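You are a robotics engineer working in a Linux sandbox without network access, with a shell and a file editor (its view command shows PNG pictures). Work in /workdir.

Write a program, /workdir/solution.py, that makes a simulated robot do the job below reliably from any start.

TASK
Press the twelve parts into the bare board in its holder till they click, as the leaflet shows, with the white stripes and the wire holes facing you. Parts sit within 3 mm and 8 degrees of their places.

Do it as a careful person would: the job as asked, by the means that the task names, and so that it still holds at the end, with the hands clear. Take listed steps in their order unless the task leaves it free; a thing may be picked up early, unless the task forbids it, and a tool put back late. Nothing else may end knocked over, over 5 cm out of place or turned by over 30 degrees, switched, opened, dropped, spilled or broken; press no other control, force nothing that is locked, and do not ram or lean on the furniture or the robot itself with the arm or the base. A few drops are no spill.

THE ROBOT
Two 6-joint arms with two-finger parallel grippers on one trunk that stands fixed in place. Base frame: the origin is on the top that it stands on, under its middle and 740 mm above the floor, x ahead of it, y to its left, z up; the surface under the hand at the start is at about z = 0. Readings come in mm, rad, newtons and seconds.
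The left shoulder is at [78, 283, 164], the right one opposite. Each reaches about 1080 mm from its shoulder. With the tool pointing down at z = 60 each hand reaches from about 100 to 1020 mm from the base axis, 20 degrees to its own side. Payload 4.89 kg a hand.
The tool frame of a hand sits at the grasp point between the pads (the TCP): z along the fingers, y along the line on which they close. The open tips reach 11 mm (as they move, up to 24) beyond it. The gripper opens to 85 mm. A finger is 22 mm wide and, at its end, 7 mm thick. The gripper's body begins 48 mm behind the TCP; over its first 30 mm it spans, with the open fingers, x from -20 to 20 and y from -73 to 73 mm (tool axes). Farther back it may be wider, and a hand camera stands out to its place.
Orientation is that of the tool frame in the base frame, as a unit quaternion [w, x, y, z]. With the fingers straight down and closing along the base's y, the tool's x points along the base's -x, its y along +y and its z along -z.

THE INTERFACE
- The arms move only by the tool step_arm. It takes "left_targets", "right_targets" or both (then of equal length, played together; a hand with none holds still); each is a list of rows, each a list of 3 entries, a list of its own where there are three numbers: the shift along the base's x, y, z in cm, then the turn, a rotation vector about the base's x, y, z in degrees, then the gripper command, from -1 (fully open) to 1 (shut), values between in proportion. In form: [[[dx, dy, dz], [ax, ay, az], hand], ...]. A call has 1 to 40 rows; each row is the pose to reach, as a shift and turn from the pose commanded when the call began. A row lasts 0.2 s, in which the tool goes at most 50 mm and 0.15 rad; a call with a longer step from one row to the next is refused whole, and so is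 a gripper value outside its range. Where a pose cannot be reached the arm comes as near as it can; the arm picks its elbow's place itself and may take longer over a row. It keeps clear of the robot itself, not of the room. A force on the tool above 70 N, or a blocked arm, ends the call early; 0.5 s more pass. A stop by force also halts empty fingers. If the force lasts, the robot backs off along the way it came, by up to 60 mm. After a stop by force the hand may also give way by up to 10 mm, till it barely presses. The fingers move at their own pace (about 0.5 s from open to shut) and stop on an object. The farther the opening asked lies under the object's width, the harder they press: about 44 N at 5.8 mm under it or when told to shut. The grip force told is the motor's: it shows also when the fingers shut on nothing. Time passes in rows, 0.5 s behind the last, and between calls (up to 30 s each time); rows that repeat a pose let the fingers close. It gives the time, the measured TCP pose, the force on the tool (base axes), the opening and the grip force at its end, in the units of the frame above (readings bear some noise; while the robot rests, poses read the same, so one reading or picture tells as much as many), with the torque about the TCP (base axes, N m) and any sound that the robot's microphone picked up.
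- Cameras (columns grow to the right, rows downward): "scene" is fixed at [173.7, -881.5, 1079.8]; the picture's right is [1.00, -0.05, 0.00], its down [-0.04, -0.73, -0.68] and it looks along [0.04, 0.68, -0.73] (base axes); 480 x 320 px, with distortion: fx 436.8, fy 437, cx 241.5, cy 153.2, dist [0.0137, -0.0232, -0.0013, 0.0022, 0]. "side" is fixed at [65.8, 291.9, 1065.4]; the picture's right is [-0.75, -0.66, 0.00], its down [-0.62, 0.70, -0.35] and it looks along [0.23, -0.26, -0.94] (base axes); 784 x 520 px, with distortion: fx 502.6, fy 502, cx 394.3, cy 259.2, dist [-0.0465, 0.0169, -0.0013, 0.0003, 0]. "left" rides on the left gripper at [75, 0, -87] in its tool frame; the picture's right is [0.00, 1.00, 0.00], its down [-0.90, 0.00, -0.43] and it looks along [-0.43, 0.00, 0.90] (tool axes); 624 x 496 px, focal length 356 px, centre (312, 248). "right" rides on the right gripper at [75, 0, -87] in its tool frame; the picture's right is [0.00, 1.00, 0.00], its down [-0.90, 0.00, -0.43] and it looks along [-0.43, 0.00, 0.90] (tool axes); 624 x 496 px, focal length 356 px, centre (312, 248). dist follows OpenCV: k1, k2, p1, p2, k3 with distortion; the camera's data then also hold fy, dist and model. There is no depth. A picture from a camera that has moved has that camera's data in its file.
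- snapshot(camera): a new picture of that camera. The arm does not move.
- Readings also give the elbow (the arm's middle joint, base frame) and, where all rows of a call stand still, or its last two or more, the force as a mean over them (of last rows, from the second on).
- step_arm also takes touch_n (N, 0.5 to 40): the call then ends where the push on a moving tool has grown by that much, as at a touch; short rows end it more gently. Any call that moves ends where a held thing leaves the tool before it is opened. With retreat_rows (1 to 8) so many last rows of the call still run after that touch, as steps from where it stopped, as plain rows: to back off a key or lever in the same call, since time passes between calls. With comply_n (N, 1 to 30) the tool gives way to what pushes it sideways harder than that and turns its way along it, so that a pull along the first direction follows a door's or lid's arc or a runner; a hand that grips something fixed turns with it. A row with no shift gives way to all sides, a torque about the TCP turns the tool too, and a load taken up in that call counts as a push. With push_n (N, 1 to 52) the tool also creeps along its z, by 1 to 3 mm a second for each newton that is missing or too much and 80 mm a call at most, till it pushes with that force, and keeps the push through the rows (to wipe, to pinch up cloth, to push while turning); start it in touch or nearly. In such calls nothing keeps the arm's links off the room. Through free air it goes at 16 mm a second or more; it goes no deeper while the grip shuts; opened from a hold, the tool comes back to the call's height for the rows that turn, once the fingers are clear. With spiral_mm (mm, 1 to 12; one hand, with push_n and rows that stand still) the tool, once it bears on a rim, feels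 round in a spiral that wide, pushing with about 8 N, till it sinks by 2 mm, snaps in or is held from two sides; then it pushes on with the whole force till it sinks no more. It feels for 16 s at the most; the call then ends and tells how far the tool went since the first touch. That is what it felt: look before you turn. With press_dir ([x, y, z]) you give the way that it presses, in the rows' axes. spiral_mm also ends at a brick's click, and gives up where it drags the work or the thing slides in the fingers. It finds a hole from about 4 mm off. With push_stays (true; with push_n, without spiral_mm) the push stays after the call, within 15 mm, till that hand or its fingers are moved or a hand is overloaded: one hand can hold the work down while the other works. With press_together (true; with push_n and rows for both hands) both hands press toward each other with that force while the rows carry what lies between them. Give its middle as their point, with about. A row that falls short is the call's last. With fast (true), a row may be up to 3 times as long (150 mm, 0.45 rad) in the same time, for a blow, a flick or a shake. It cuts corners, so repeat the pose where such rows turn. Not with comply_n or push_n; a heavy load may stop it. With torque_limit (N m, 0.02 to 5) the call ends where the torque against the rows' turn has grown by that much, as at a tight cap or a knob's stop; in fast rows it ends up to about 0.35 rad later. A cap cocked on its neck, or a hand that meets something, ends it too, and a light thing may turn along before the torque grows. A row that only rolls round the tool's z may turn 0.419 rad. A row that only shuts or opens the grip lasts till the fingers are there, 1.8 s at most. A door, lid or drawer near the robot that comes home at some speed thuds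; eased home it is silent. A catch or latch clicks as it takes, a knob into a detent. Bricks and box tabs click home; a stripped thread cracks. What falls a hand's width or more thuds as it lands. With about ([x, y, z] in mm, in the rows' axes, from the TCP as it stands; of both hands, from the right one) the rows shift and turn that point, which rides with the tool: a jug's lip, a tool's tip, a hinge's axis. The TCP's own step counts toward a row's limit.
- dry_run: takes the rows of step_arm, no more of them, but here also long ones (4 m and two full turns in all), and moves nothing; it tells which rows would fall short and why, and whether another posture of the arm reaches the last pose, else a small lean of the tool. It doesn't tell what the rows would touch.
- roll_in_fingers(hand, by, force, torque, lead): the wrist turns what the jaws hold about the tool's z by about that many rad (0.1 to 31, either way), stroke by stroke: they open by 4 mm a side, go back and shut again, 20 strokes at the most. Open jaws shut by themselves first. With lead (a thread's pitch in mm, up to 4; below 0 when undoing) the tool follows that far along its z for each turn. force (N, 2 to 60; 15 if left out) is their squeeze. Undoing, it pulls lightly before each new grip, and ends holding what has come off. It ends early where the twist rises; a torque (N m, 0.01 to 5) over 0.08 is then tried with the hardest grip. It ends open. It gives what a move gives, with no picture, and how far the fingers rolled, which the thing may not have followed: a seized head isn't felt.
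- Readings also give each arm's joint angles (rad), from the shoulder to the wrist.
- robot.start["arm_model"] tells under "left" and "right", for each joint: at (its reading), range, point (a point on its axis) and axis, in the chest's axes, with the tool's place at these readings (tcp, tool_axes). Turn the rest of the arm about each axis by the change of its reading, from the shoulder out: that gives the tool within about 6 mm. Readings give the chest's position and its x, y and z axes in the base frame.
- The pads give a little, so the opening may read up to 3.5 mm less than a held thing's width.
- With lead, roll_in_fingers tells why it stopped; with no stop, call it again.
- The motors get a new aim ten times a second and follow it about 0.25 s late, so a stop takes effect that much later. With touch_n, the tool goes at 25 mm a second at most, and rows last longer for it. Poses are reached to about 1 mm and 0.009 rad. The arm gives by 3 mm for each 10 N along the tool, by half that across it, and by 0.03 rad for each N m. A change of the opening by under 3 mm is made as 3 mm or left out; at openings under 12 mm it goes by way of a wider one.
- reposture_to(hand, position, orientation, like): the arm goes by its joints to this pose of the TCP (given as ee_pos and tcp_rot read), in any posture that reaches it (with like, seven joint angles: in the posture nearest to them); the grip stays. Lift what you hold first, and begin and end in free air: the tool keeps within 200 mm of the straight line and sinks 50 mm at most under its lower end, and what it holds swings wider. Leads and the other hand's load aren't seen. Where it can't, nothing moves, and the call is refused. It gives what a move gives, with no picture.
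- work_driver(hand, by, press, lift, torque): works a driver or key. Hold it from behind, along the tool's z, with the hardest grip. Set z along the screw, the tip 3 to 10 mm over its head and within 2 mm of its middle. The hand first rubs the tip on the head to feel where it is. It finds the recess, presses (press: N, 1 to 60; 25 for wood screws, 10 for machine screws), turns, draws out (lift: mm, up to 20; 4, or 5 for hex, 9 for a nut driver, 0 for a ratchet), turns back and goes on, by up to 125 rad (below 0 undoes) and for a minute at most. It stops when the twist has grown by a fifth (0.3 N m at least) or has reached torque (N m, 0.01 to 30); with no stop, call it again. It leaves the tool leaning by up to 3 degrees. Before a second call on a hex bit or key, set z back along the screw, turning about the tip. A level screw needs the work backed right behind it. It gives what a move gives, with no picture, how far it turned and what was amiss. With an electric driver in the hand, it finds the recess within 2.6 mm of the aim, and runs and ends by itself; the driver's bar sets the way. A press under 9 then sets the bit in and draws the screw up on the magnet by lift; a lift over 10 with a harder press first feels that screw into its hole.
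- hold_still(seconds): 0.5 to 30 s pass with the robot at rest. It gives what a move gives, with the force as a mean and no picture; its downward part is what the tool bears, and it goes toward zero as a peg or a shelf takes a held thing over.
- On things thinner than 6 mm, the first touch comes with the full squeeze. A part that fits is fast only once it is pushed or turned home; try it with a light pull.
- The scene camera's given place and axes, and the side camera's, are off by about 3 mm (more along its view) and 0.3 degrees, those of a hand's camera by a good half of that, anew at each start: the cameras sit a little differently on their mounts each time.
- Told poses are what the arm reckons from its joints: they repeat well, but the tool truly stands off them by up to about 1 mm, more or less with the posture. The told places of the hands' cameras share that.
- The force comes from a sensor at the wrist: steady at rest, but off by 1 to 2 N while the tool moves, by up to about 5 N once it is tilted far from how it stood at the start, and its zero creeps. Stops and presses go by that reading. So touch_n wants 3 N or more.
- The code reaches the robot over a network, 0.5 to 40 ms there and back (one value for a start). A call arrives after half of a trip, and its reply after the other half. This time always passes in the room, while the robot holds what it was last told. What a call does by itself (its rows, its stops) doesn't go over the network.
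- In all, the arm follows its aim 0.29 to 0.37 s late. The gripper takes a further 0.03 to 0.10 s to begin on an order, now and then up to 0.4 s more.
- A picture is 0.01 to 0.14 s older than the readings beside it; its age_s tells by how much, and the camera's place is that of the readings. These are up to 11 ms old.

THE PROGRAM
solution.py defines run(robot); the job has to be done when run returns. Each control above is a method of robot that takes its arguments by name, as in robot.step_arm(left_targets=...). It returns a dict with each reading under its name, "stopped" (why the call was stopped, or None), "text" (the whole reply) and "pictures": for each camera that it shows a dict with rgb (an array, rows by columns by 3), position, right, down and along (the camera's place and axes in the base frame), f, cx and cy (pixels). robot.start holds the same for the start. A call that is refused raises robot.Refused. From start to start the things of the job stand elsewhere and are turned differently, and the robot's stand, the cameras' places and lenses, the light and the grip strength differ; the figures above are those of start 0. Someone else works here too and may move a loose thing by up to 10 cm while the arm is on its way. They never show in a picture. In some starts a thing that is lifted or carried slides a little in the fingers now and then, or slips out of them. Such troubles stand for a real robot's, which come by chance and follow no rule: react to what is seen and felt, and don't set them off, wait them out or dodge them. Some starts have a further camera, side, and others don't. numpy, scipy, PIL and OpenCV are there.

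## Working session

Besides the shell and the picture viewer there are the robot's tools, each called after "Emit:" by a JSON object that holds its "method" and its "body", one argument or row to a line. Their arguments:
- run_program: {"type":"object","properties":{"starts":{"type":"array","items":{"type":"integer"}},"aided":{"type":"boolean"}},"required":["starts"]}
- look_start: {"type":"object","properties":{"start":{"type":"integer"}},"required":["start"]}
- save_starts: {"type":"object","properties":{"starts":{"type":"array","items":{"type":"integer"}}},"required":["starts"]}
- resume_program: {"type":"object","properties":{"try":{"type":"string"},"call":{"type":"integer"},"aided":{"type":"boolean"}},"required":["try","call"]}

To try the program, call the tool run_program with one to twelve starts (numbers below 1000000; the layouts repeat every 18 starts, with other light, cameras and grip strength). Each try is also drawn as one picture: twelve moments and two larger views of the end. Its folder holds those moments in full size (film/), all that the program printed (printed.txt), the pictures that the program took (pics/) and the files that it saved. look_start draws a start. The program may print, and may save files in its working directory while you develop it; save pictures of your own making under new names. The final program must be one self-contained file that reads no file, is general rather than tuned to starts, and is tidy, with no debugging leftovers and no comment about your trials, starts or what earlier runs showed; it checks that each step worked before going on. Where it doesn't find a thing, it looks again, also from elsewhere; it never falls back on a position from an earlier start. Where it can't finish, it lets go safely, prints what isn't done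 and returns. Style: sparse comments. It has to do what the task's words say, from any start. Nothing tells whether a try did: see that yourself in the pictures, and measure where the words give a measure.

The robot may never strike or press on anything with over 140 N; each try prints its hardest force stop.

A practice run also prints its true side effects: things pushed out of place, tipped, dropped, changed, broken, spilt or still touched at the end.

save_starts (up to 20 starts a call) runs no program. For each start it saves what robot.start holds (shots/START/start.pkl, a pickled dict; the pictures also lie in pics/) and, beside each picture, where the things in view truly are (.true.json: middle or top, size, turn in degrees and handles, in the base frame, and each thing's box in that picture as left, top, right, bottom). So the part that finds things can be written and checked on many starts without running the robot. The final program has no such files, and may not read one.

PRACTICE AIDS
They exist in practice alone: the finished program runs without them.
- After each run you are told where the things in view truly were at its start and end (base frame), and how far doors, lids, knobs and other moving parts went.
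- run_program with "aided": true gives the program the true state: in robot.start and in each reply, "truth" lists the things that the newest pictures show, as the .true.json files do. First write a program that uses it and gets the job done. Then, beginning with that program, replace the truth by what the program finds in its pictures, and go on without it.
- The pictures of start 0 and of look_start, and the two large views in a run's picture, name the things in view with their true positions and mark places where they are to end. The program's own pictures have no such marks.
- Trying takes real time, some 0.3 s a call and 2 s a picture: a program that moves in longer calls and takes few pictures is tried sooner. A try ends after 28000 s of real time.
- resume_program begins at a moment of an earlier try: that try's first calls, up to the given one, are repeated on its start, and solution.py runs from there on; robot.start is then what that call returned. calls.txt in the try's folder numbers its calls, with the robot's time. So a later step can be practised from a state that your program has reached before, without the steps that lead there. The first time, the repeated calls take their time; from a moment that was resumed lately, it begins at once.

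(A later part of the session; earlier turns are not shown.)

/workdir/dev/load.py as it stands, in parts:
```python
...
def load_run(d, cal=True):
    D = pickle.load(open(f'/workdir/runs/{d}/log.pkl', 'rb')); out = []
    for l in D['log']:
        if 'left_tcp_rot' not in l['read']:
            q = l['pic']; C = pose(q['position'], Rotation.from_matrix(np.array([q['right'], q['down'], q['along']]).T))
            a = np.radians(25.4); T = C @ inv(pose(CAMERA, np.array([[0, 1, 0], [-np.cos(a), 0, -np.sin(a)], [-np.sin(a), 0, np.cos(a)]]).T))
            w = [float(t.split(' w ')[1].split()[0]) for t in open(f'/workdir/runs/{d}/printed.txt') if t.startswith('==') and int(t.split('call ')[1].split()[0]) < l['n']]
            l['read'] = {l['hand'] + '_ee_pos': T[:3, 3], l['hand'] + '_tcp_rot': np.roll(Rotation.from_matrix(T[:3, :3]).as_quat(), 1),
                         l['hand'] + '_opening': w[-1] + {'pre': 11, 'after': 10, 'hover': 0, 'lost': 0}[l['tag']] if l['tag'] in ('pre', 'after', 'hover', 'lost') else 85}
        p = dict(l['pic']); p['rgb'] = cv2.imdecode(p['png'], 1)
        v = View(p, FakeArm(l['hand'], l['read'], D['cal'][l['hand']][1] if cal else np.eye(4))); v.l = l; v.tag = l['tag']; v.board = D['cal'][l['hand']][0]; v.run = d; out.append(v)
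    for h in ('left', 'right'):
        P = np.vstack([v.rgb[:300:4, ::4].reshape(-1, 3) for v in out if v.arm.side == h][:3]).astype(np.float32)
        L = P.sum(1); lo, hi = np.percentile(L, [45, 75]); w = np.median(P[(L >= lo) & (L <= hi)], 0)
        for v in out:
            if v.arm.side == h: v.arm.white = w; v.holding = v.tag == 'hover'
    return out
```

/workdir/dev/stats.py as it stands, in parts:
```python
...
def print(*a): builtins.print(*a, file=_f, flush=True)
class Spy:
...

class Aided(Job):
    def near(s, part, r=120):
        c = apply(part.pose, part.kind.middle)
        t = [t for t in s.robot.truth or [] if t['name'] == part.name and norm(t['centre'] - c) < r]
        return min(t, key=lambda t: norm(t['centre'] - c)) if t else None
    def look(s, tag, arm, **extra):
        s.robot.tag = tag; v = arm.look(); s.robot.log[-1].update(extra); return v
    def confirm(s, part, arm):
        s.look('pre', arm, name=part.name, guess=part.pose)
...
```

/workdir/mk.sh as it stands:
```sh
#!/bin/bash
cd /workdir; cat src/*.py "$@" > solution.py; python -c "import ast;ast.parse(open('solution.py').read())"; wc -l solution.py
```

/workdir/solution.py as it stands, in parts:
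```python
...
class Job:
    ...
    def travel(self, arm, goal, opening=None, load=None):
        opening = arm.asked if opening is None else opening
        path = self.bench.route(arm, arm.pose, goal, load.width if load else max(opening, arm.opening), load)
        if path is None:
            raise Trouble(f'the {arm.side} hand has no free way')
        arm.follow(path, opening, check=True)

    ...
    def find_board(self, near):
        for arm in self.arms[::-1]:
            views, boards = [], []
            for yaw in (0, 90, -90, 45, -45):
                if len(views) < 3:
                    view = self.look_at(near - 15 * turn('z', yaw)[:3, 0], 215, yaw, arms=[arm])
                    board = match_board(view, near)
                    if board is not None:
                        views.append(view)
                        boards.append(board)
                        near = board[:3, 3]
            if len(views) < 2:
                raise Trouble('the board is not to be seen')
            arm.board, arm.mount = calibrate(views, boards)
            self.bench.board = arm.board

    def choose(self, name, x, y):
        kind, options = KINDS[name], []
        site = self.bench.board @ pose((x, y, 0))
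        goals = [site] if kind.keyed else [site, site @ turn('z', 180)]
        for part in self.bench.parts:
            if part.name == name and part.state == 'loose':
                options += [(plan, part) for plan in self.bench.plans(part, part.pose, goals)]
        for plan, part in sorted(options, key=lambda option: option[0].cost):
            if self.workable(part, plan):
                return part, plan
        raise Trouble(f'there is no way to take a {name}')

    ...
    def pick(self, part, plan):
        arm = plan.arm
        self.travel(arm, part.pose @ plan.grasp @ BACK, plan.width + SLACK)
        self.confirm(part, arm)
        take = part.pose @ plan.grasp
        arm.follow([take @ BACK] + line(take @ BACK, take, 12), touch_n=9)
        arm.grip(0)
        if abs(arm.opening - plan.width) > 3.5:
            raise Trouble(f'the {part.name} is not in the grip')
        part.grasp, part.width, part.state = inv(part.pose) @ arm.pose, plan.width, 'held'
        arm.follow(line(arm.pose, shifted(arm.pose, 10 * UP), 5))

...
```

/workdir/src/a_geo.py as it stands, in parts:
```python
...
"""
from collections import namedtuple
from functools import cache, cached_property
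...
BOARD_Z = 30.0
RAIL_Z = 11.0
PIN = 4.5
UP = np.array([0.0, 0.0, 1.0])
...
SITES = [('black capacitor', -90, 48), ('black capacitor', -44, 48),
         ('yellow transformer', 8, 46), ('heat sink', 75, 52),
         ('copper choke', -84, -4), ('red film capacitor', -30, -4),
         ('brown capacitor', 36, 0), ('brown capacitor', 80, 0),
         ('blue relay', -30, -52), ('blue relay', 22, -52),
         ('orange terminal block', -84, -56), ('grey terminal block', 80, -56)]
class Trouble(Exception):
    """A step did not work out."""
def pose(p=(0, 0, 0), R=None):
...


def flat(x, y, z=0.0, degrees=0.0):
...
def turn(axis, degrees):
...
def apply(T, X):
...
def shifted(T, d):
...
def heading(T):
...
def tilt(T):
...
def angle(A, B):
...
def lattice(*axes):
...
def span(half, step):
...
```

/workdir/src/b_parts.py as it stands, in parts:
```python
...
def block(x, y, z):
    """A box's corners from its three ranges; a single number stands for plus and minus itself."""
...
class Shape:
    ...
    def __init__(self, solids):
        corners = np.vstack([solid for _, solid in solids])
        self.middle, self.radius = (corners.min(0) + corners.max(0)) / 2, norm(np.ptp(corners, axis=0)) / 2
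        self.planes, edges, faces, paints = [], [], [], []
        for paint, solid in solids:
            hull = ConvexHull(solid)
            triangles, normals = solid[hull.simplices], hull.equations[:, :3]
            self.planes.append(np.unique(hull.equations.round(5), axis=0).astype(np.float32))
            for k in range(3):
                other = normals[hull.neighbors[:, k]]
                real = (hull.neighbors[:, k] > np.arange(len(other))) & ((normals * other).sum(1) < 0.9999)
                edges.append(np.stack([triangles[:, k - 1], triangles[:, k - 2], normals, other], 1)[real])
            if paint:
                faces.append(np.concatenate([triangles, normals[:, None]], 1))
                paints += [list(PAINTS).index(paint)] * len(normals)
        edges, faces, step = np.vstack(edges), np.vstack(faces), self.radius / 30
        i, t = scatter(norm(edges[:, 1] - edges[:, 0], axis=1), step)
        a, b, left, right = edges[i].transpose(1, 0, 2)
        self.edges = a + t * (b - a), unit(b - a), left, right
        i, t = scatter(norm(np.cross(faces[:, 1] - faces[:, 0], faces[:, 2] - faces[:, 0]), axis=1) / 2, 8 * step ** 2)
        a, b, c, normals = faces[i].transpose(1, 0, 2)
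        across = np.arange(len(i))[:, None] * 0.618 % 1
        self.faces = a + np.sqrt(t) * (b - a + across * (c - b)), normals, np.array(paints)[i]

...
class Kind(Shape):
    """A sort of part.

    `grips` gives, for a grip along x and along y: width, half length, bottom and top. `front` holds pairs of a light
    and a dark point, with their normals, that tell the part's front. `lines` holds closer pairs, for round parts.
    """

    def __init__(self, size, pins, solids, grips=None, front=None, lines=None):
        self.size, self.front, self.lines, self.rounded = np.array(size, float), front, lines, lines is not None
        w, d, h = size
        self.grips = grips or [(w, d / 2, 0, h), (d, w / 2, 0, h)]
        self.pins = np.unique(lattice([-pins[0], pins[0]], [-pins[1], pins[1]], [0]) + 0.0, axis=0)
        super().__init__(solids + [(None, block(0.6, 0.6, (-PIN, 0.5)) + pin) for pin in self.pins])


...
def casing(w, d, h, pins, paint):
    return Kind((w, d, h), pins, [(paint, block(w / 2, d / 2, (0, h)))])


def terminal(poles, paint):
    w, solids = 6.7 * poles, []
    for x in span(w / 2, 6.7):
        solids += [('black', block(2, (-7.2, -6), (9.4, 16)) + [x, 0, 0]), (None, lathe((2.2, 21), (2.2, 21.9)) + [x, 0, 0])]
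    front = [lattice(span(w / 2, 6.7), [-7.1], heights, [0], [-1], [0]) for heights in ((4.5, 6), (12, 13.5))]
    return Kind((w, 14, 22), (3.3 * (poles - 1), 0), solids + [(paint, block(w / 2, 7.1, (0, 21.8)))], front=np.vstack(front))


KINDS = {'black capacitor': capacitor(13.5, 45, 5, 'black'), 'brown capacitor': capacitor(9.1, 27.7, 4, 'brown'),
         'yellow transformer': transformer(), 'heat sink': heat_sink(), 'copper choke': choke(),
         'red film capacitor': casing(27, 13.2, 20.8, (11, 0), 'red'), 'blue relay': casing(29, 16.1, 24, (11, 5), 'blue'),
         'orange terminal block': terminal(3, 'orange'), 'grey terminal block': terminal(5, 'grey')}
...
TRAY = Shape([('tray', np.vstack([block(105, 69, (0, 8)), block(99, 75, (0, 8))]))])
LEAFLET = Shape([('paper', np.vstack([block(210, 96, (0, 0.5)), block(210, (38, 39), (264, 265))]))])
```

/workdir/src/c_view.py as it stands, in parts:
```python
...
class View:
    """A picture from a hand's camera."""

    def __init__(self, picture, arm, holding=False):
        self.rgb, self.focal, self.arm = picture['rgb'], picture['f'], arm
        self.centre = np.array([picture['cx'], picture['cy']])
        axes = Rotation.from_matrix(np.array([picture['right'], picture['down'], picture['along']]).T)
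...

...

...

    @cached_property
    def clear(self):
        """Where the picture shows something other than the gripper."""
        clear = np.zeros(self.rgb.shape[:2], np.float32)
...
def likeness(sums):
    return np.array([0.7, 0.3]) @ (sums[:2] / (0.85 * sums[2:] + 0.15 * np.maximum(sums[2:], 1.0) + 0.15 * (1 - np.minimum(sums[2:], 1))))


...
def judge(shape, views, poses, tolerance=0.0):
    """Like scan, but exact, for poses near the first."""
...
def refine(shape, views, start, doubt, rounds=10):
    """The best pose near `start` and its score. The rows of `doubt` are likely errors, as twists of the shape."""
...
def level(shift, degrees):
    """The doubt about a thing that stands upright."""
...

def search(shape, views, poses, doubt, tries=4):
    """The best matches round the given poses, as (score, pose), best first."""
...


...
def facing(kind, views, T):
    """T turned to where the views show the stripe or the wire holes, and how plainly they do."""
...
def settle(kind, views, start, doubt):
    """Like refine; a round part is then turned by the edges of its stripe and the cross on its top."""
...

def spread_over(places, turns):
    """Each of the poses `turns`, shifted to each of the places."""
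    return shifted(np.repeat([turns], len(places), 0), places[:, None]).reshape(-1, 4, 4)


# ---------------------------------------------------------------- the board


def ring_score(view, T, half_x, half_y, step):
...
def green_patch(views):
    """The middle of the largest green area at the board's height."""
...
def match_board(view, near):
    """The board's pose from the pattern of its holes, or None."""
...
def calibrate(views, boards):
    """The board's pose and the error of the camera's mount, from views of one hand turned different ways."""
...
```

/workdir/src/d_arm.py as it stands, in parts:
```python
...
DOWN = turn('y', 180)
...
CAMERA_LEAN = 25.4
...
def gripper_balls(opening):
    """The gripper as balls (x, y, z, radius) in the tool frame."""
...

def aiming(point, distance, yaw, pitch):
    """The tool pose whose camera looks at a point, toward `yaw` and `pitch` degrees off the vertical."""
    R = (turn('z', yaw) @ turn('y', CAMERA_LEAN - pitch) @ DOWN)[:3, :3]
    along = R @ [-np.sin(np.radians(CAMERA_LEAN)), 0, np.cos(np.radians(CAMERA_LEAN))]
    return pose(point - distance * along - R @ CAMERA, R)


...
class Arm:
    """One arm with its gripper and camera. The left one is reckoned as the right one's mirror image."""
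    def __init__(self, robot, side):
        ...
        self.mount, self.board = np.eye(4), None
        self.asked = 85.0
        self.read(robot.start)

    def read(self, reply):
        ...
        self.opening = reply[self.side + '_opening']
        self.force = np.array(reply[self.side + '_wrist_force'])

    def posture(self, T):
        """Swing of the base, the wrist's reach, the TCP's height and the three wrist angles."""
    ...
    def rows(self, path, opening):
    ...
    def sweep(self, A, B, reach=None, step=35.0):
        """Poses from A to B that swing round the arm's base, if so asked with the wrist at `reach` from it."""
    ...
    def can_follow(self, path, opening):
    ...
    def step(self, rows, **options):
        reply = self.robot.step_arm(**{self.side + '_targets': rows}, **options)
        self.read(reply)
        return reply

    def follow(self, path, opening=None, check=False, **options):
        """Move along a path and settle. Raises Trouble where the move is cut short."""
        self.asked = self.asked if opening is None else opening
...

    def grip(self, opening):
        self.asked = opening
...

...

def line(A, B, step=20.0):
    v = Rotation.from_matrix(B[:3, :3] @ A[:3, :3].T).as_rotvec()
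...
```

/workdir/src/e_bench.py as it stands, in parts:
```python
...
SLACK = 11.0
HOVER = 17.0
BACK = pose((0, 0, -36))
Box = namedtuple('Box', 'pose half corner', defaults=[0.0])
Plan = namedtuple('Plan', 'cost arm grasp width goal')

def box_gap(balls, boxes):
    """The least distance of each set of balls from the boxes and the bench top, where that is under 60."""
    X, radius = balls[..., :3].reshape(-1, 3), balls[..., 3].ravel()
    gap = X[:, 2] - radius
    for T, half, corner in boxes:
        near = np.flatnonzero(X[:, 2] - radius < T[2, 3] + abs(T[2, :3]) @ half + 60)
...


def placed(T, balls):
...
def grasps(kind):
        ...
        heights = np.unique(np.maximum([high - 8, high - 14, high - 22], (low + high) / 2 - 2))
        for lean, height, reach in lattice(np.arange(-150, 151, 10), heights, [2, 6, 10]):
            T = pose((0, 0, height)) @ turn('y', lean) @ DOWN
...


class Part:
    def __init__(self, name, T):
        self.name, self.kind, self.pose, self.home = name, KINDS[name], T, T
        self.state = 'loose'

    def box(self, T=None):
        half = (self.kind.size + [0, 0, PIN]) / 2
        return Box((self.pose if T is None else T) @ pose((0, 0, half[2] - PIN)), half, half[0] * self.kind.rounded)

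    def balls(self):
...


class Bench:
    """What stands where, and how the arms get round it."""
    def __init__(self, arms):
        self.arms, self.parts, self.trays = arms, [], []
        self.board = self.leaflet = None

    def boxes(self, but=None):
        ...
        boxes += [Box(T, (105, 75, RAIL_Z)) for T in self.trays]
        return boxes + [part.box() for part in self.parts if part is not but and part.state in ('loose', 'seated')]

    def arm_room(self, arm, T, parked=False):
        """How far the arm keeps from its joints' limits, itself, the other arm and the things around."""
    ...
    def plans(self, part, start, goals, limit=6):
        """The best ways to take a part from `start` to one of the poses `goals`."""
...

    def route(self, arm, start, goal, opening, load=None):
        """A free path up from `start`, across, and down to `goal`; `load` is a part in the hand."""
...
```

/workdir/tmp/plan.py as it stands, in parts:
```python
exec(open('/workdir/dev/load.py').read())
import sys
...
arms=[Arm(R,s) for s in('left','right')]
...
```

```bash
cd /workdir; python3 - <<'E'
s=open('src/b_parts.py').read()
s=s.replace("""        corners = np.vstack([solid for _, solid in solids])
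        self.middle""","""        self.corners = corners = np.vstack([solid for _, solid in solids])
        self.middle""")
open('src/b_parts.py','w').write(s)

s=open('src/c_view.py').read()
s=s.replace("def __init__(self, picture, arm, holding=False):","def __init__(self, picture, arm, holding):")
s=s.replace("""    return np.array([0.7, 0.3]) @ (sums[:2] / (0.85 * sums[2:] + 0.15 * np.maximum(sums[2:], 1.0) + 0.15 * (1 - np.minimum(sums[2:], 1))))""",
"""    return np.array([0.7, 0.3]) @ (sums[:2] / np.maximum(sums[2:], 0.3 + 0.7 * sums[2:]))""")
s=s.replace("""def search(""","""def loose(shift, degrees):
    return np.diag(np.repeat([shift, np.radians(degrees)], 3))


def search(""")
s=s.replace("def search(shape, views, poses, doubt, tries=4):","def search(shape, views, poses, doubt, tries):")
s=s.replace("""def spread_over(places, turns):
    \"\"\"Each of the poses `turns`, shifted to each of the places.\"\"\"
""","""def headings(*degrees):
    return np.array([turn('z', a) for a in np.arange(*degrees)])


def spread_over(places, turns):
    \"\"\"Each of the poses `turns`, shifted to each of the places.\"\"\"
""")
s=s.replace("""

# ---------------------------------------------------------------- the board""","""

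def find_trays(views):
    places, trays = lattice(np.arange(60, 520, 9), span(720, 9), [0]), []
    for _ in range(2):
        score, T = search(TRAY, views, spread_over(places, headings(0, 180, 6)), level(7, 3), 3)[0]
        if score > 0.45:
            trays.append(T)
            places = places[norm(places - T[:3, 3], axis=1) > 150]
    return trays


def find_leaflet(views, board):
    places = apply(board, lattice(span(330, 9), np.arange(190, 400, 9), [-BOARD_Z]))
    score, T = search(LEAFLET, views, spread_over(places, turn('z', heading(board)) @ headings(-32, 33, 4)), level(8, 2), 4)[0]
    return T if score > 0.33 else None


def find_any_way_up(kind, views, middle):
    \"\"\"The score and the pose of a part whose middle is known roughly.\"\"\"
    turns = pose(np.zeros((2500, 3)), Rotation.random(2500, random_state=0)) @ pose(-kind.middle)
    poses = spread_over(middle + lattice(span(8, 4), span(8, 4), span(10, 5)), turns)
    best = search(kind, views, poses, loose(2.5, 8), 10)[0][1]
    flips = [best @ pose(kind.middle) @ turn(axis, a) @ pose(-kind.middle) for axis in 'xyz' for a in (0, 90, 180, 270)]
    best = max((refine(kind, views, T, loose(1.5, 3)) for T in flips), key=lambda match: match[0])[1]
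    if kind.front is not None:
        best = facing(kind, views, best)[0]
    return settle(kind, views, best, loose(0.8, 2))


# ---------------------------------------------------------------- the board""")
open('src/c_view.py','w').write(s)

s=open('src/d_arm.py').read()
s=s.replace('''def aiming(point, distance, yaw, pitch):
    """The tool pose whose camera looks at a point, toward `yaw` and `pitch` degrees off the vertical."""
    R = (turn('z', yaw) @ turn('y', CAMERA_LEAN - pitch) @ DOWN)[:3, :3]
    along = R @ [-np.sin(np.radians(CAMERA_LEAN)), 0, np.cos(np.radians(CAMERA_LEAN))]
''','''def aiming(point, distance, yaw, pitch, high):
    """The tool pose whose camera sees a point toward `yaw`, `pitch` degrees off the vertical, `high` above the middle."""
    lean = CAMERA_LEAN - high
    R = (turn('z', yaw) @ turn('y', lean - pitch) @ DOWN)[:3, :3]
    along = R @ [-np.sin(np.radians(lean)), 0, np.cos(np.radians(lean))]
''')
s=s.replace("""        self.asked = 85.0
""","""        self.asked, self.clicked, self.pixels = 85.0, False, []
""")
s=s.replace("""        self.force = np.array(reply[self.side + '_wrist_force'])
""","")
s=s.replace("""        self.read(reply)
        return reply
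""","""        self.read(reply)
        self.clicked |= 'snap' in reply['text'].partition('heard')[2].partition('\\n')[0]
        return reply
""")
a=s.index("    def grip(self"); b=s.index("def line(")
s=s[:a]+'''    def feel(self, goal, force, step):
        """Move straight toward a pose until something pushes back; tells whether something did."""
        stopped = self.step(self.rows(line(self.pose, goal, step) + [goal] * 2, self.asked), touch_n=force)['stopped']
        if stopped and 'left the tool' in stopped:
            raise Trouble(f'the {self.side} hand {stopped}')
        return bool(stopped)

    def push_down(self, force, rows, **options):
        return self.step(self.rows([self.pose] * rows, 0), push_n=force, press_dir=[0, 0, -1], **options)['stopped'] or ''

    def grip(self, opening):
        self.asked = opening
        self.step(self.rows([self.pose] * 3, opening))

    def look(self, holding=False):
        view = View(self.robot.snapshot(camera=self.side)['pictures'][self.side], self, holding)
        if len(self.pixels) < 3:
            self.pixels.append(view.rgb[:300:4, ::4].reshape(-1, 3))
            pixels = np.float32(np.vstack(self.pixels))
            order = np.argsort(pixels.sum(1))
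            self.white = np.median(pixels[order[len(order) * 45 // 100:len(order) * 75 // 100]], 0)
        return view


'''+s[b:]
open('src/d_arm.py','w').write(s)

s=open('src/e_bench.py').read()
s=s.replace("def box_gap(balls, boxes):","def box_gap(balls, boxes, top=0.0):").replace("    gap = X[:, 2] - radius\n","    gap = X[:, 2] - radius - top\n")
s=s.replace("heights, [2, 6, 10])","heights, [-2, 2, 6, 10])")
s=s.replace('''class Part:
    def __init__(self, name, T):
        self.name, self.kind, self.pose, self.home = name, KINDS[name], T, T
        self.state = 'loose'
''','''@cache
def rests(kind):
    """The poses of a part on a flat top: on its pins, on its head and on its sides."""
    turns = [np.eye(4), turn('x', 180), *(turn('x', 90) @ headings(0, 360, 30 if kind.rounded else 90))]
    turns = np.array(turns) @ pose(-kind.middle)
    return shifted(turns, -apply(turns, kind.corners)[:, :, 2:].min(1) * UP)


class Part:
    """A part is loose, held (by `arm`, whose pose in the part's frame is `grasp`), seated or lost."""

    def __init__(self, name, T):
        self.name, self.kind, self.pose, self.state = name, KINDS[name], T, 'loose'
        self.arm = self.grasp = self.width = None

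    @property
    def middle(self):
        return apply(self.pose, self.kind.middle)

    def is_held(self):
        return self.state == 'held' and abs(self.arm.opening - self.width) < 3.5
''')
s=s.replace("""    def box(self, T=None):
        half = (self.kind.size + [0, 0, PIN]) / 2
        return Box((self.pose if T is None else T) @ pose""","""    def box(self):
        half = (self.kind.size + [0, 0, PIN]) / 2
        return Box(self.pose @ pose""")
s=s.replace("self.arms, self.parts, self.trays = arms, [], []","self.arms, self.parts, self.trays, self.rails = arms, [], [], []")
s=s.replace("""        return boxes + [part.box() for part in self.parts if part is not but and part.state in ('loose', 'seated')]
""","""        return boxes + self.part_boxes(but)

    def part_boxes(self, but=None):
        return [part.box() for part in self.parts if part is not but and part.state in ('loose', 'seated')]

    def surface(self, places):
        \"\"\"These places at the height of the bench or of the board's holder.\"\"\"
        on_board = (abs(apply(inv(self.board), places)[:, :2]) < (136, 96)).all(1)
        return np.c_[places[:, :2], np.where(on_board, BOARD_Z, 1.0)]

    def unoccupied(self, places):
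        return places[box_gap(np.c_[places, np.zeros(len(places))][:, None], self.part_boxes(), -100) > 2]

    def note_rails(self, part):
        \"\"\"Remember where a part with one row of pins stands on a tray's rails.\"\"\"
        if len(part.kind.pins) == 2 and tilt(part.pose) < 0.1 and abs(part.pose[2, 3] - RAIL_Z) < 0.1:
            self.rails = [T for T in self.rails if norm(T[:3, 3] - part.pose[:3, 3]) > 15] + [part.pose]
""")
s=s.replace("""    def route(self""","""    def free_spots(self, part):
        \"\"\"A few bare places on the bench, at a handy distance from the arms and near the part.\"\"\"
        spots = lattice(np.arange(180, 520, 40), self.board[1, 3] + span(600, 40), [10], [18])
        spots = spots[box_gap(spots[:, None], self.boxes(but=part), -100) > 55, :3] * [1, 1, 0]
        cost = np.min([abs(norm(spots - arm.base, axis=1) - 400) for arm in self.arms], 0) + norm(spots - part.middle, axis=1) / 4
        found = []
        while len(found) < 3 and np.isfinite(cost).any():
            found.append(spots[cost.argmin()])
            cost[norm(spots - found[-1], axis=1) < 150] = np.inf
        return np.reshape(found, (-1, 3))

    def detours(self, part, goals, limit):
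        \"\"\"Ways to put a part down where it can be gripped better, upright if possible.\"\"\"
        spots = self.free_spots(part)
        if len(part.kind.pins) == 2:
            stands = [T @ half for T in self.rails for half in headings(0, 360, 180)
                      if box_gap(placed(T, part.balls()), self.part_boxes(but=part)) > 2]
        else:
            stands = spread_over(spots, headings(0, 180, 45) @ rests(part.kind)[0])
        onward = {}
        for T in stands:
            if not np.allclose(T, part.pose, atol=0.2):
                onward[T.tobytes()] = (T, min([plan.cost for plan in self.plans(part, T, goals)] + [np.inf]))
        stands = [T for T, cost in onward.values() if cost < limit - 10]
        yield from sorted(self.plans(part, part.pose, stands), key=lambda plan: plan.cost + onward[plan.goal.tobytes()][1])
        sides = rests(part.kind)[2:]
        sides = sides[np.argsort(-sides[:, 2, :3] @ part.pose[2, :3])[:3 if abs(part.pose[2, 2]) < 0.7 else 4]]
        for spot in spots:
            beds = spread_over(spot[None], (headings(0, 360, 45)[:, None] @ sides).reshape(-1, 4, 4))
            tried = {}
            for plan in self.plans(part, part.pose, beds, 2):
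                if plan.goal.tobytes() not in tried:
                    tried[plan.goal.tobytes()] = any(after.cost < 60 for after in self.plans(part, plan.goal, [*goals, *stands], 1))
                if tried[plan.goal.tobytes()]:
                    yield plan

    def route(self""")
open('src/e_bench.py','w').write(s)
E
cat > src/f_job.py <<'E'


# ---------------------------------------------------------------- the job


class Job:
    def __init__(self, robot):
        self.arms = [Arm(robot, 'left'), Arm(robot, 'right')]
        self.bench = Bench(self.arms)

    # Getting about

    def travel(self, arm, goal, opening=None, load=None):
        opening = arm.asked if opening is None else opening
        path = self.bench.route(arm, arm.pose, goal, load.width if load else max(opening, arm.opening), load)
        if path is None:
            raise Trouble(f'the {arm.side} hand has no free way')
        arm.follow(path, opening, check=True)

    def rise(self, arm):
        arm.follow(line(arm.pose, shifted(arm.pose, UP * max(350 - arm.pose[2, 3], 0)), 35))

    def park(self, arm):
        if norm(arm.pose - arm.rest) > 10:
            try:
                self.travel(arm, arm.rest)
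            except Trouble:
                self.rise(arm)
                arm.follow(arm.sweep(arm.pose, arm.rest), check=True)

    def take_turn(self, arm):
        self.park(self.arms[arm is self.arms[0]])

    # Looking

    def look_at(self, point, distance, yaw, pitch=25, high=0, arms=None):
        """A view of a point, from as nearly the given way as an arm can manage, in a list; empty if there is none."""
        ways = lattice(np.arange(-180, 180, 15), [0, 12, 25, 38, 50], [distance, distance + 35])
        T = np.array([aiming(point, d, y + yaw, p, high) for y, p, d in ways])
        costs = []
        for arm in self.arms:
            free = (self.bench.arm_room(arm, T, True) > 8) & (box_gap(placed(T, gripper_balls(85)), self.bench.boxes()) > 15)
            cost = (ways[:, 0] / 30) ** 2 + ((ways[:, 1] - pitch) / 14) ** 2 + (ways[:, 2] > distance) / 2
            cost += (np.maximum(arm.posture(T)[:, 1] - 500, 0) / 110) ** 2 + 2 * (norm(arm.pose - arm.rest) < 10)
            costs.append(np.where(free & (arm in (arms or self.arms)), cost, np.inf))
        costs = np.array(costs)
        for k, i in zip(*np.unravel_index(np.argsort(costs, axis=None)[:8], costs.shape)):
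            if np.isfinite(costs[k, i]):
                self.take_turn(self.arms[k])
                try:
                    self.travel(self.arms[k], T[i], 85)
                except Trouble:
                    continue
                return [self.arms[k].look()]
        return []

    def look_round(self, point, distance, yaws=(0, 110, -110), pitch=28):
        return [view for yaw in yaws for view in self.look_at(point, distance, yaw, pitch, 9)]

    def overview(self):
        x, y = self.bench.board[:2, 3]
        return [view for dx, dy, yaw in ((60, -400, 0), (30, -220, 90), (60, 0, 0), (30, 220, -90), (60, 400, 0))
                for view in self.look_at(np.array([x + dx, y + dy, 0]), 440, yaw, 0)]

    def find_furniture(self, views):
        bench, trays = self.bench, find_trays(views)
        unmoved = [T for T in trays if any(norm(T[:3, 3] - old[:3, 3]) < 12 for old in bench.trays)]
        bench.rails = [R for R in bench.rails if any(norm(R[:3, 3] - T[:3, 3]) < 100 for T in unmoved)]
        bench.trays, bench.leaflet = trays, find_leaflet(views, bench.board)

    def measure_board(self, arm, near):
        views, boards = [], []
        for yaw in (0, 90, -90, 45, -45, 135, -135):
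            for view in self.look_at(near - 15 * turn('z', yaw)[:3, 0], 215, yaw, arms=[arm]):
                board = match_board(view, near)
                if board is not None:
                    views.append(view)
                    boards.append(board)
                    near = board[:3, 3]
            if len(views) == 3:
                break
        if len(views) < 2:
            raise Trouble("the board's holes are not to be seen")
        arm.board, arm.mount = calibrate(views, boards)
        self.bench.board = arm.board

    def survey(self):
        for arm in self.arms:
            self.rise(arm)
        for arm in self.arms:
            arm.follow(arm.sweep(arm.pose, arm.rest), check=True)
        for y in (0, -250, 250):
            near = green_patch(self.look_at(np.array([340, y, 0]), 440, 0, 0))
            if near is not None:
                break
        else:
            raise Trouble('the board is not to be seen')
        self.bench.board = flat(*near, -90)
        self.find_furniture(self.overview())
        for arm in self.arms[::-1]:
            self.measure_board(arm, self.bench.board[:3, 3])

    def missing(self):
        return Counter(name for name, _, _ in SITES) - Counter(part.name for part in self.bench.parts if part.state != 'lost')

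    def take_stock(self):
        """Find all the parts that are not seated yet."""
        bench = self.bench
        earlier = [part for part in bench.parts if part.state != 'seated']
        for part in earlier:
            part.state = 'lost' if part.state == 'held' else part.state
        matches, wanted = [], set(self.missing()) | {part.name for part in earlier}
        for tray in bench.trays[::-1]:
            views = self.look_round(tray[:3, 3] + 20 * UP, 250)
            places = apply(tray, lattice(span(92, 4), span(62, 4), [RAIL_Z]))
            for name in sorted(wanted) if views else []:
                kind = KINDS[name]
                poses = spread_over(places, headings(0, 360 if kind.rounded else 180, 15))
                matches += [(score, name, T, views) for score, T in search(kind, views, poses, level(2.5, 8), 3)]
        bench.parts = [part for part in bench.parts if part.state == 'seated']
        upright = []
        for score, name, T, views in sorted(matches, key=lambda match: -match[0]):
            part = Part(name, T)
            if score > part.kind.plain and self.missing()[name] and len(bench.unoccupied(part.middle[None])):
                bench.parts.append(part)
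                upright.append((part, views))
        for part, views in upright:
            self.find_front(part, views)
            bench.note_rails(part)
        for name in self.missing().elements():
            hints = [part.middle for part in earlier if part.name == name and len(bench.unoccupied(part.middle[None]))]
            part = self.hunt(name, hints or [T[:3, 3] for T in bench.trays] + [bench.board[:3, 3]])
            bench.parts += [part] if part else []

    def find_front(self, part, views):
        if part.kind.front is None:
            return
        T, sure = facing(part.kind, views, part.pose)
        if sure < 0.08:
            views = views + self.look_round(part.middle, 190, heading(part.pose) + np.array([90, -90]), 45)
            T, sure = facing(part.kind, views, part.pose)
        part.pose = settle(part.kind, views, T, level(0.7, 2) if tilt(T) < 0.1 else loose(0.7, 1))[1]

    def hunt(self, name, hints):
        """Search the bench for a part that may lie any way up, beginning where it was last."""
        kind, bench = KINDS[name], self.bench
        tiles = lattice([130, 290, 450], bench.board[1, 3] + span(640, 160), [0])
        tiles = tiles[np.argsort(np.min([norm(tiles - hint, axis=1) for hint in hints], 0))]
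        turns = (headings(0, 360, 20)[:, None] @ rests(kind)[np.r_[:2, 2:len(rests(kind)):1 + kind.rounded]]).reshape(-1, 4, 4)
        for tile in bench.surface(np.vstack([hints, tiles])):
            views = self.look_round(tile + 10 * UP, 270, (0, 110), 15)
            places = bench.surface(tile + lattice(span(100, 5), span(100, 5), [0]))
            places = bench.unoccupied(places + 10 * UP) - 8 * UP
            matches = search(kind, views, spread_over(places, turns), loose(3, 9), 6) if views else []
            for score, T in matches[:1]:
                middle = apply(T, kind.middle)
                views = self.look_round(middle, 185) if score > 0.7 * kind.plain else []
                if len(views) > 1:
                    score, T = find_any_way_up(kind, views, middle)
                    part = Part(name, T)
                    if score > 0.92 * kind.plain and len(bench.unoccupied(part.middle[None])):
                        return part
        return None

    # Handling

    def choose(self, name, goals):
        """A part of this name and a plan that brings it to one of the goals, or else a step nearer."""
        parts = [part for part in self.bench.parts if part.name == name and part.state == 'loose']
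        direct = sorted(((part, plan) for part in parts for plan in self.bench.plans(part, part.pose, goals)),
                        key=lambda option: option[1].cost)
        detours = ((part, plan) for part in parts for plan in self.bench.detours(part, goals, AWKWARD))
        for part, plan in chain((option for option in direct if option[1].cost < AWKWARD), islice(detours, 30),
                                (option for option in direct if option[1].cost >= AWKWARD)):
            if self.workable(part, plan):
                return part, plan
        raise Trouble(f'there is no way to take a {name}' if parts else f'no {name} is to be found')

    def workable(self, part, plan):
        arm, take, put = plan.arm, part.pose @ plan.grasp, plan.goal @ plan.grasp
        part.arm, part.grasp, part.width = arm, plan.grasp, plan.width
        self.take_turn(arm)
        there = self.bench.route(arm, arm.pose, take @ BACK, plan.width + SLACK)
        on = self.bench.route(arm, shifted(take, 10 * UP), shifted(put, HOVER * UP), plan.width, part)
        return there and on and arm.can_follow([*there[::len(there) // 12 + 1], take @ BACK, take,
                                                *on[::len(on) // 24 + 1], put], plan.width + SLACK)

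    def take(self, part):
        """Go to a part, see that it is still there, and grip it."""
        arm = part.arm
        self.travel(arm, part.pose @ part.grasp @ BACK, part.width + SLACK)
        score, T = settle(part.kind, [arm.look()], part.pose, level(2, 3) if tilt(part.pose) < 0.1 else loose(1.2, 2))
        if score < 0.88 * part.kind.plain:
            raise Trouble(f'the {part.name} is not where it was')
        part.pose = T
        self.bench.note_rails(part)
        take = T @ part.grasp
        arm.follow(line(arm.pose, take @ BACK, 12) + line(take @ BACK, take, 12), touch_n=9)
        arm.grip(0)
        if abs(arm.opening - part.width) > 3.5:
            raise Trouble(f'the {part.name} is not in the grip')
        part.grasp, part.state, arm.clicked = inv(T) @ arm.pose, 'held', False

    def pull(self, part, height):
        """Lift a part with a light pull; tells whether it came."""
        return not part.arm.feel(shifted(part.arm.pose, height * UP), 10, 5)

    def measure_grasp(self, part, widely):
        """See whether the part has slid or turned in the fingers."""
        arm, kind = part.arm, part.kind
        if not part.is_held():
            raise Trouble(f'the {part.name} has slipped out')
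        views, T = [arm.look(holding=True)], arm.pose @ inv(part.grasp)
        slid = np.array([shifted(T, -drop * UP) for drop in range(0, 13, 2)])
        T = slid[(judge(kind, views, slid, 1.0) - 0.004 * np.arange(7)).argmax()]
        x, y, _ = part.grasp[:3, :3].T
        doubt = np.c_[[2.5 * T[2, :3], 0.4 * x, 0.4 * y, 0 * x], [0 * x, 0 * x, 0 * x, 0.01 * UP]]
        if widely:
            doubt = np.vstack([doubt, np.r_[3 * x, 0 * x], np.r_[0 * y, 0.08 * y]])
        score, T = settle(kind, views, T, doubt)
        if score > 0.6 * kind.plain:
            part.grasp = inv(T) @ arm.pose

    def carry(self, part, goal):
        self.travel(part.arm, shifted(goal @ part.grasp, HOVER * UP), load=part)

    def hover(self, part, goal, widely=False):
        """Line a held part up over its goal; gives the tool's pose there."""
        self.measure_grasp(part, widely)
        put, arm = goal @ part.grasp, part.arm
        arm.follow(line(arm.pose, shifted(put, max(arm.pose[2, 3] - put[2, 3], PIN + 5) * UP), 8))
        return put

    def press(self, part, goal):
        """Press a held part into the board until it clicks."""
        arm = part.arm
        for attempt in range(3):
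            seat = self.hover(part, goal, attempt == 1)
            arm.feel(shifted(seat, (PIN + 2.5) * UP), 8, 5)
            if part.is_held() and 'sank' in arm.push_down(30, 3, spiral_mm=4) and not arm.clicked:
                arm.push_down(42, 8)
            if arm.clicked or not self.pull(part, HOVER):
                return
        raise Trouble(f'the {part.name} does not go in')

    def set_down(self, part, goal):
        arm, put = part.arm, self.hover(part, goal)
        arm.feel(shifted(put, 6 * UP), 5, 5)
        arm.feel(shifted(put, -7 * UP), 4, 1.5)
        if arm.pose[2, 3] > put[2, 3] + 3 and abs(goal[2, 3] - RAIL_Z) < 0.1:
            arm.push_down(8, 3, spiral_mm=3)
        self.let_go(part, goal, 'loose')

    def let_go(self, part, T, state):
        arm = part.arm
        part.pose, part.state = T, state
        arm.grip(part.width + SLACK - 1)
        arm.follow(line(arm.pose, shifted(arm.pose, 45 * UP), 12))

    def sits(self, part):
        """Whether a part that was just let go is seen in its place; a second look is taken from elsewhere."""
        for views in (lambda: [part.arm.look()], lambda: self.look_round(part.middle, 185)):
            score, T = settle(part.kind, views() or [part.arm.look()], part.pose, level(1.5, 3))
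            if score > 0.85 * part.kind.plain and norm(T[:3, 3] - part.pose[:3, 3]) < 3 and angle(T, part.pose) < 8:
                return True
        return False

    def free_hand(self, part):
        """After trouble: put the part back where it was taken, or else just open the fingers and draw back."""
        arm = part.arm
        if part.is_held():
            try:
                self.carry(part, part.pose)
                return self.set_down(part, part.pose)
            except Trouble:
                if part.is_held():
                    arm.feel(shifted(arm.pose, -UP * min(arm.pose[2, 3], 150)), 5, 5)
        if part.state == 'held':
            part.pose, part.state = arm.pose @ inv(part.grasp), 'lost'
        arm.grip(max(arm.opening + 4, part.width + SLACK) if arm.asked < 1 else arm.asked)
        arm.feel(shifted(arm.pose, 50 * UP), 15, 5)

    def fit(self, name, x, y):
        """Bring one part into its place, whatever happens to it on the way."""
        site = self.bench.board @ pose((x, y, 0))
        goals = [site] if KINDS[name].front is not None else [site, site @ turn('z', 180)]
        for attempt in range(10):
            part = None
            try:
                part, plan = self.choose(name, goals)
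                self.take(part)
                if not any(plan.goal is goal for goal in goals):
                    if not self.pull(part, 10):
                        raise Trouble(f'the {name} is stuck')
                    self.carry(part, plan.goal)
                    self.set_down(part, plan.goal)
                    continue
                goal = part.arm.board @ inv(self.bench.board) @ plan.goal
                if self.pull(part, 10):
                    self.carry(part, goal)
                    self.press(part, goal)
                self.let_go(part, goal, 'seated')
                if self.sits(part):
                    return
                part.state = 'lost'
                raise Trouble(f'the {name} is not in its place')
            except Trouble as trouble:
                print(trouble)
                if part is not None:
                    self.free_hand(part)
                self.find_furniture(self.overview())
                self.take_stock()
        raise Trouble(f'the {name} cannot be fitted')


def run(robot):
    job, todo = Job(robot), list(SITES)
    try:
        job.survey()
        job.take_stock()
        while todo:
            job.fit(*todo[0])
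            todo.pop(0)
    except (Trouble, robot.Refused) as trouble:
        print(f'Stopped: {trouble}. Not fitted:', ', '.join(name for name, _, _ in todo))
    for arm in job.arms:
        try:
            job.park(arm)
        except (Trouble, robot.Refused) as trouble:
            print(trouble)
E
python3 - <<'E'
s=open('/workdir/src/a_geo.py').read()
s=s.replace("from collections import namedtuple","from collections import Counter, namedtuple").replace("cached_property\n","cached_property\nfrom itertools import chain, islice\n")
open('/workdir/src/a_geo.py','w').write(s)
s=open('/workdir/src/e_bench.py').read()
s=s.replace("HOVER = 17.0\n","HOVER = 17.0\nAWKWARD = 45.0\n")
open('/workdir/src/e_bench.py','w').write(s)
s=open('/workdir/src/b_parts.py').read()
s=s.replace("def __init__(self, size, pins, solids, grips=None, front=None, lines=None):","def __init__(self, size, pins, solids, grips=None, front=None, lines=None, plain=0.39):")
s=s.replace("        w, d, h = size\n        self.grips","        self.plain, (w, d, h) = plain, size\n        self.grips")
s=s.replace("for round parts.\n","for round parts.\n    `plain` is the least score at which the part counts as plainly seen.\n")
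s=s.replace("block(w / 2, d / 2, (0, h)))])","block(w / 2, d / 2, (0, h)))], plain=0.5)").replace("front=np.vstack(front))","front=np.vstack(front), plain=0.5)")
open('/workdir/src/b_parts.py','w').write(s)
s=open('/workdir/dev/load.py').read()
s=s.replace("D['cal'][l['hand']][1] if cal else np.eye(4)));","D['cal'][l['hand']][1] if cal else np.eye(4)), False);")
open('/workdir/dev/load.py','w').write(s)
E
grep -h -m3 -B0 -A0 -E "snap|left the tool" runs/00[34]*/printed.txt | head -8 | cut -c1-300; python3 tmp/plan.py 0 1 2 3 4 5 6 7 8 9 10 11 12 13 14 15 16 17 | awk '{n=split($0,a,"|"); o=$1" "$2; for(i=1;i<=n;i++){ if(a[i]~/NONE|NOROUTE/ || a[i]~/c[2-9][0-9]/ || a[i]~/c1[0-9][0-9]/) o=o" | "a[i]}; print o}'
```

```text
  !! None ['heard: snap']
--
  !! stopped in row 4 (right hand): the held thing left the tool; the commanded pose is now the measured one ['heard: thud', 'stopped in row 4 (right hand): the held thing left the tool; the commanded pose is now the measured one']
--
  !! None ['heard: snap']
0 11s | ora r20 l20 c21 NOROUTE
1 8s
2 9s
3 8s
4 9s
5 9s
6 9s
7 9s
8 9s
9 9s
10 9s
11 9s
12 8s
13 8s
14 9s
15 9s
16 9s
17 8s
```

```bash
cd /workdir; python3 - <<'E'
s=open('src/d_arm.py').read()
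s=s.replace("'snap' in reply['text'].partition('heard')[2].partition('\\n')[0]","'snap' in reply['text']")
open('src/d_arm.py','w').write(s)
s=open('dev/stats.py').read()
spy=s[:s.index('class Aided')]
open('dev/watch.py','w').write(spy+'''
import zlib, traceback
DROP = 0.0
def brief(T): return '[%.0f %.0f %.0f] yaw %.0f tilt %.0f' % (*T[:3, 3], heading(T), tilt(T))
_settle, _search, _any = settle, search, find_any_way_up
LAST = {}
def settle(kind, views, start, doubt):
    s, T = _settle(kind, views, start, doubt); LAST.update(score=s, d=T[:3, 3] - start[:3, 3], a=angle(T, start)); return s, T
def search(shape, views, poses, doubt, tries):
    r = _search(shape, views, poses, doubt, tries)
    if tries == 6: print('     tile', ['%.2f %s' % (s, apply(T, shape.middle).round()) for s, T in r[:3]])
    return r
def find_any_way_up(kind, views, middle):
    s, T = _any(kind, views, middle); print('     close %.2f' % s, brief(T), 'views', len(views)); return s, T
Plain = Job
class Job(Plain):
    def __init__(s, robot):
        super().__init__(robot); s.spy = robot; robot.job = s; s.rng = np.random.default_rng(zlib.crc32(robot.start['pictures']['left']['rgb'].tobytes())); s.drops = 0
    def truth(s, part, T=None):
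        c = apply(part.pose if T is None else T, part.kind.middle)
        for l in s.spy.log[::-1][:30]:
            t = [t for t in l['truth'] or [] if t['name'] == part.name and norm(t['centre'] - c) < 40]
            if t:
                t = min(t, key=lambda t: norm(t['centre'] - c)); P = part.pose if T is None else T
                return t['centre'] - c, (t['yaw'] - heading(P) + 180) % 360 - 180, t['tilt'] - tilt(P)
        return np.full(3, 99.), 0, 0
    def err(s, part, T=None):
        d, a, t = s.truth(part, T)
        if part.kind.front is None: a = (a + 90) % 180 - 90
        return 'err %s yaw %.1f tilt %.1f' % (d.round(1), a, t)
    def last(s): return 's %.2f d %s a %.1f' % (LAST['score'], LAST['d'].round(1), LAST['a'])
    def tagged(s, tag, f, *a, **extra):
        old, s.spy.tag, n = s.spy.tag, tag, len(s.spy.log)
        try: return f(*a)
        finally:
            s.spy.tag = old
            for l in s.spy.log[n:]:
                if l['tag'] == tag: l.update(extra)
    def overview(s): return s.tagged('over', super().overview)
    def measure_board(s, arm, near):
        s.tagged('board', super().measure_board, arm, near); print('board', arm.side, arm.board[:2, 3], '%.2f' % heading(arm.board))
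    def find_furniture(s, views):
        super().find_furniture(views); print('trays', [brief(T) for T in s.bench.trays], 'leaflet', None if s.bench.leaflet is None else brief(s.bench.leaflet))
    def take_stock(s):
        s.tagged('tray', super().take_stock); print('stock', len(s.bench.parts), dict(s.missing()), 'call', s.spy.n, 't', round(s.spy.time))
        for p in s.bench.parts:
            d, a, t = s.truth(p)
            if p.state == 'loose' and (tilt(p.pose) > .1 or norm(d) > 3.3 or abs(a if p.kind.front is not None else (a + 90) % 180 - 90) > 3): print('   STOCK', p.name, brief(p.pose), s.err(p))
    def hunt(s, name, hints):
        print('   hunt', name, np.round(hints).tolist()); return s.tagged('hunt', super().hunt, name, hints, name=name)
    def choose(s, name, goals):
        t0 = time.process_time(); part, plan = super().choose(name, goals)
        print('==', name, plan.arm.side, 'w %.0f lean %.0f>%.0f cost %.1f' % (plan.width, 180 - tilt(part.pose @ plan.grasp), 180 - tilt(plan.goal @ plan.grasp), plan.cost),
              '' if any(plan.goal is g for g in goals) else 'DETOUR ' + brief(plan.goal), 'call', s.spy.n, 't', round(s.spy.time), 'cpu %.0f' % (time.process_time() - t0))
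        return part, plan
    def take(s, part):
        try: s.tagged('pre', super().take, part, name=part.name, guess=part.pose)
        finally: print('   pre', s.last(), s.err(part), 'open', part.arm.opening)
    def measure_grasp(s, part, widely):
        s.tagged('hover', super().measure_grasp, part, widely, name=part.name, guess=part.arm.pose @ inv(part.grasp))
        print('   hover', s.last(), s.err(part, part.arm.pose @ inv(part.grasp)))
    def press(s, part, goal):
        n = s.spy.n; super().press(part, goal); print('   press', 'SNAP' if part.arm.clicked else 'NOSNAP', s.spy.n - n, ((part.arm.pose @ inv(part.grasp))[:3, 3] - goal[:3, 3]).round(1))
    def sits(s, part):
        r = s.tagged('after', super().sits, part, name=part.name, guess=part.pose); print('   seat', r, s.last(), s.err(part)); return r
    def carry(s, part, goal):
        arm = part.arm
        if s.rng.random() < DROP and s.drops < 4 and tilt(part.pose) < .1:
            s.drops += 1; path = s.bench.route(arm, arm.pose, shifted(goal @ part.grasp, HOVER * UP), part.width, part)
            arm.follow(path[:max(2, int(len(path) * s.rng.uniform(.1, 1)))]); print('   INJECT drop at', arm.pose[:3, 3]); arm.grip(part.width + 12); arm.grip(0); raise Trouble('dropped')
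        super().carry(part, goal)
_run = run
def run(robot):
    spy = Spy(robot)
    try: _run(spy); print('END', spy.time, 'cpu', time.process_time())
    except Exception: print(traceback.format_exc()); raise
    finally: pickle.dump(dict(log=spy.log, cal={a.side: (a.board, a.mount) for a in spy.job.arms}), open('log.pkl', 'wb'))
''')
E
./mk.sh dev/aid.py dev/watch.py; python3 -c "exec(open('solution.py').read())"; rm -f dev.txt
```

```text
1415 solution.py
```

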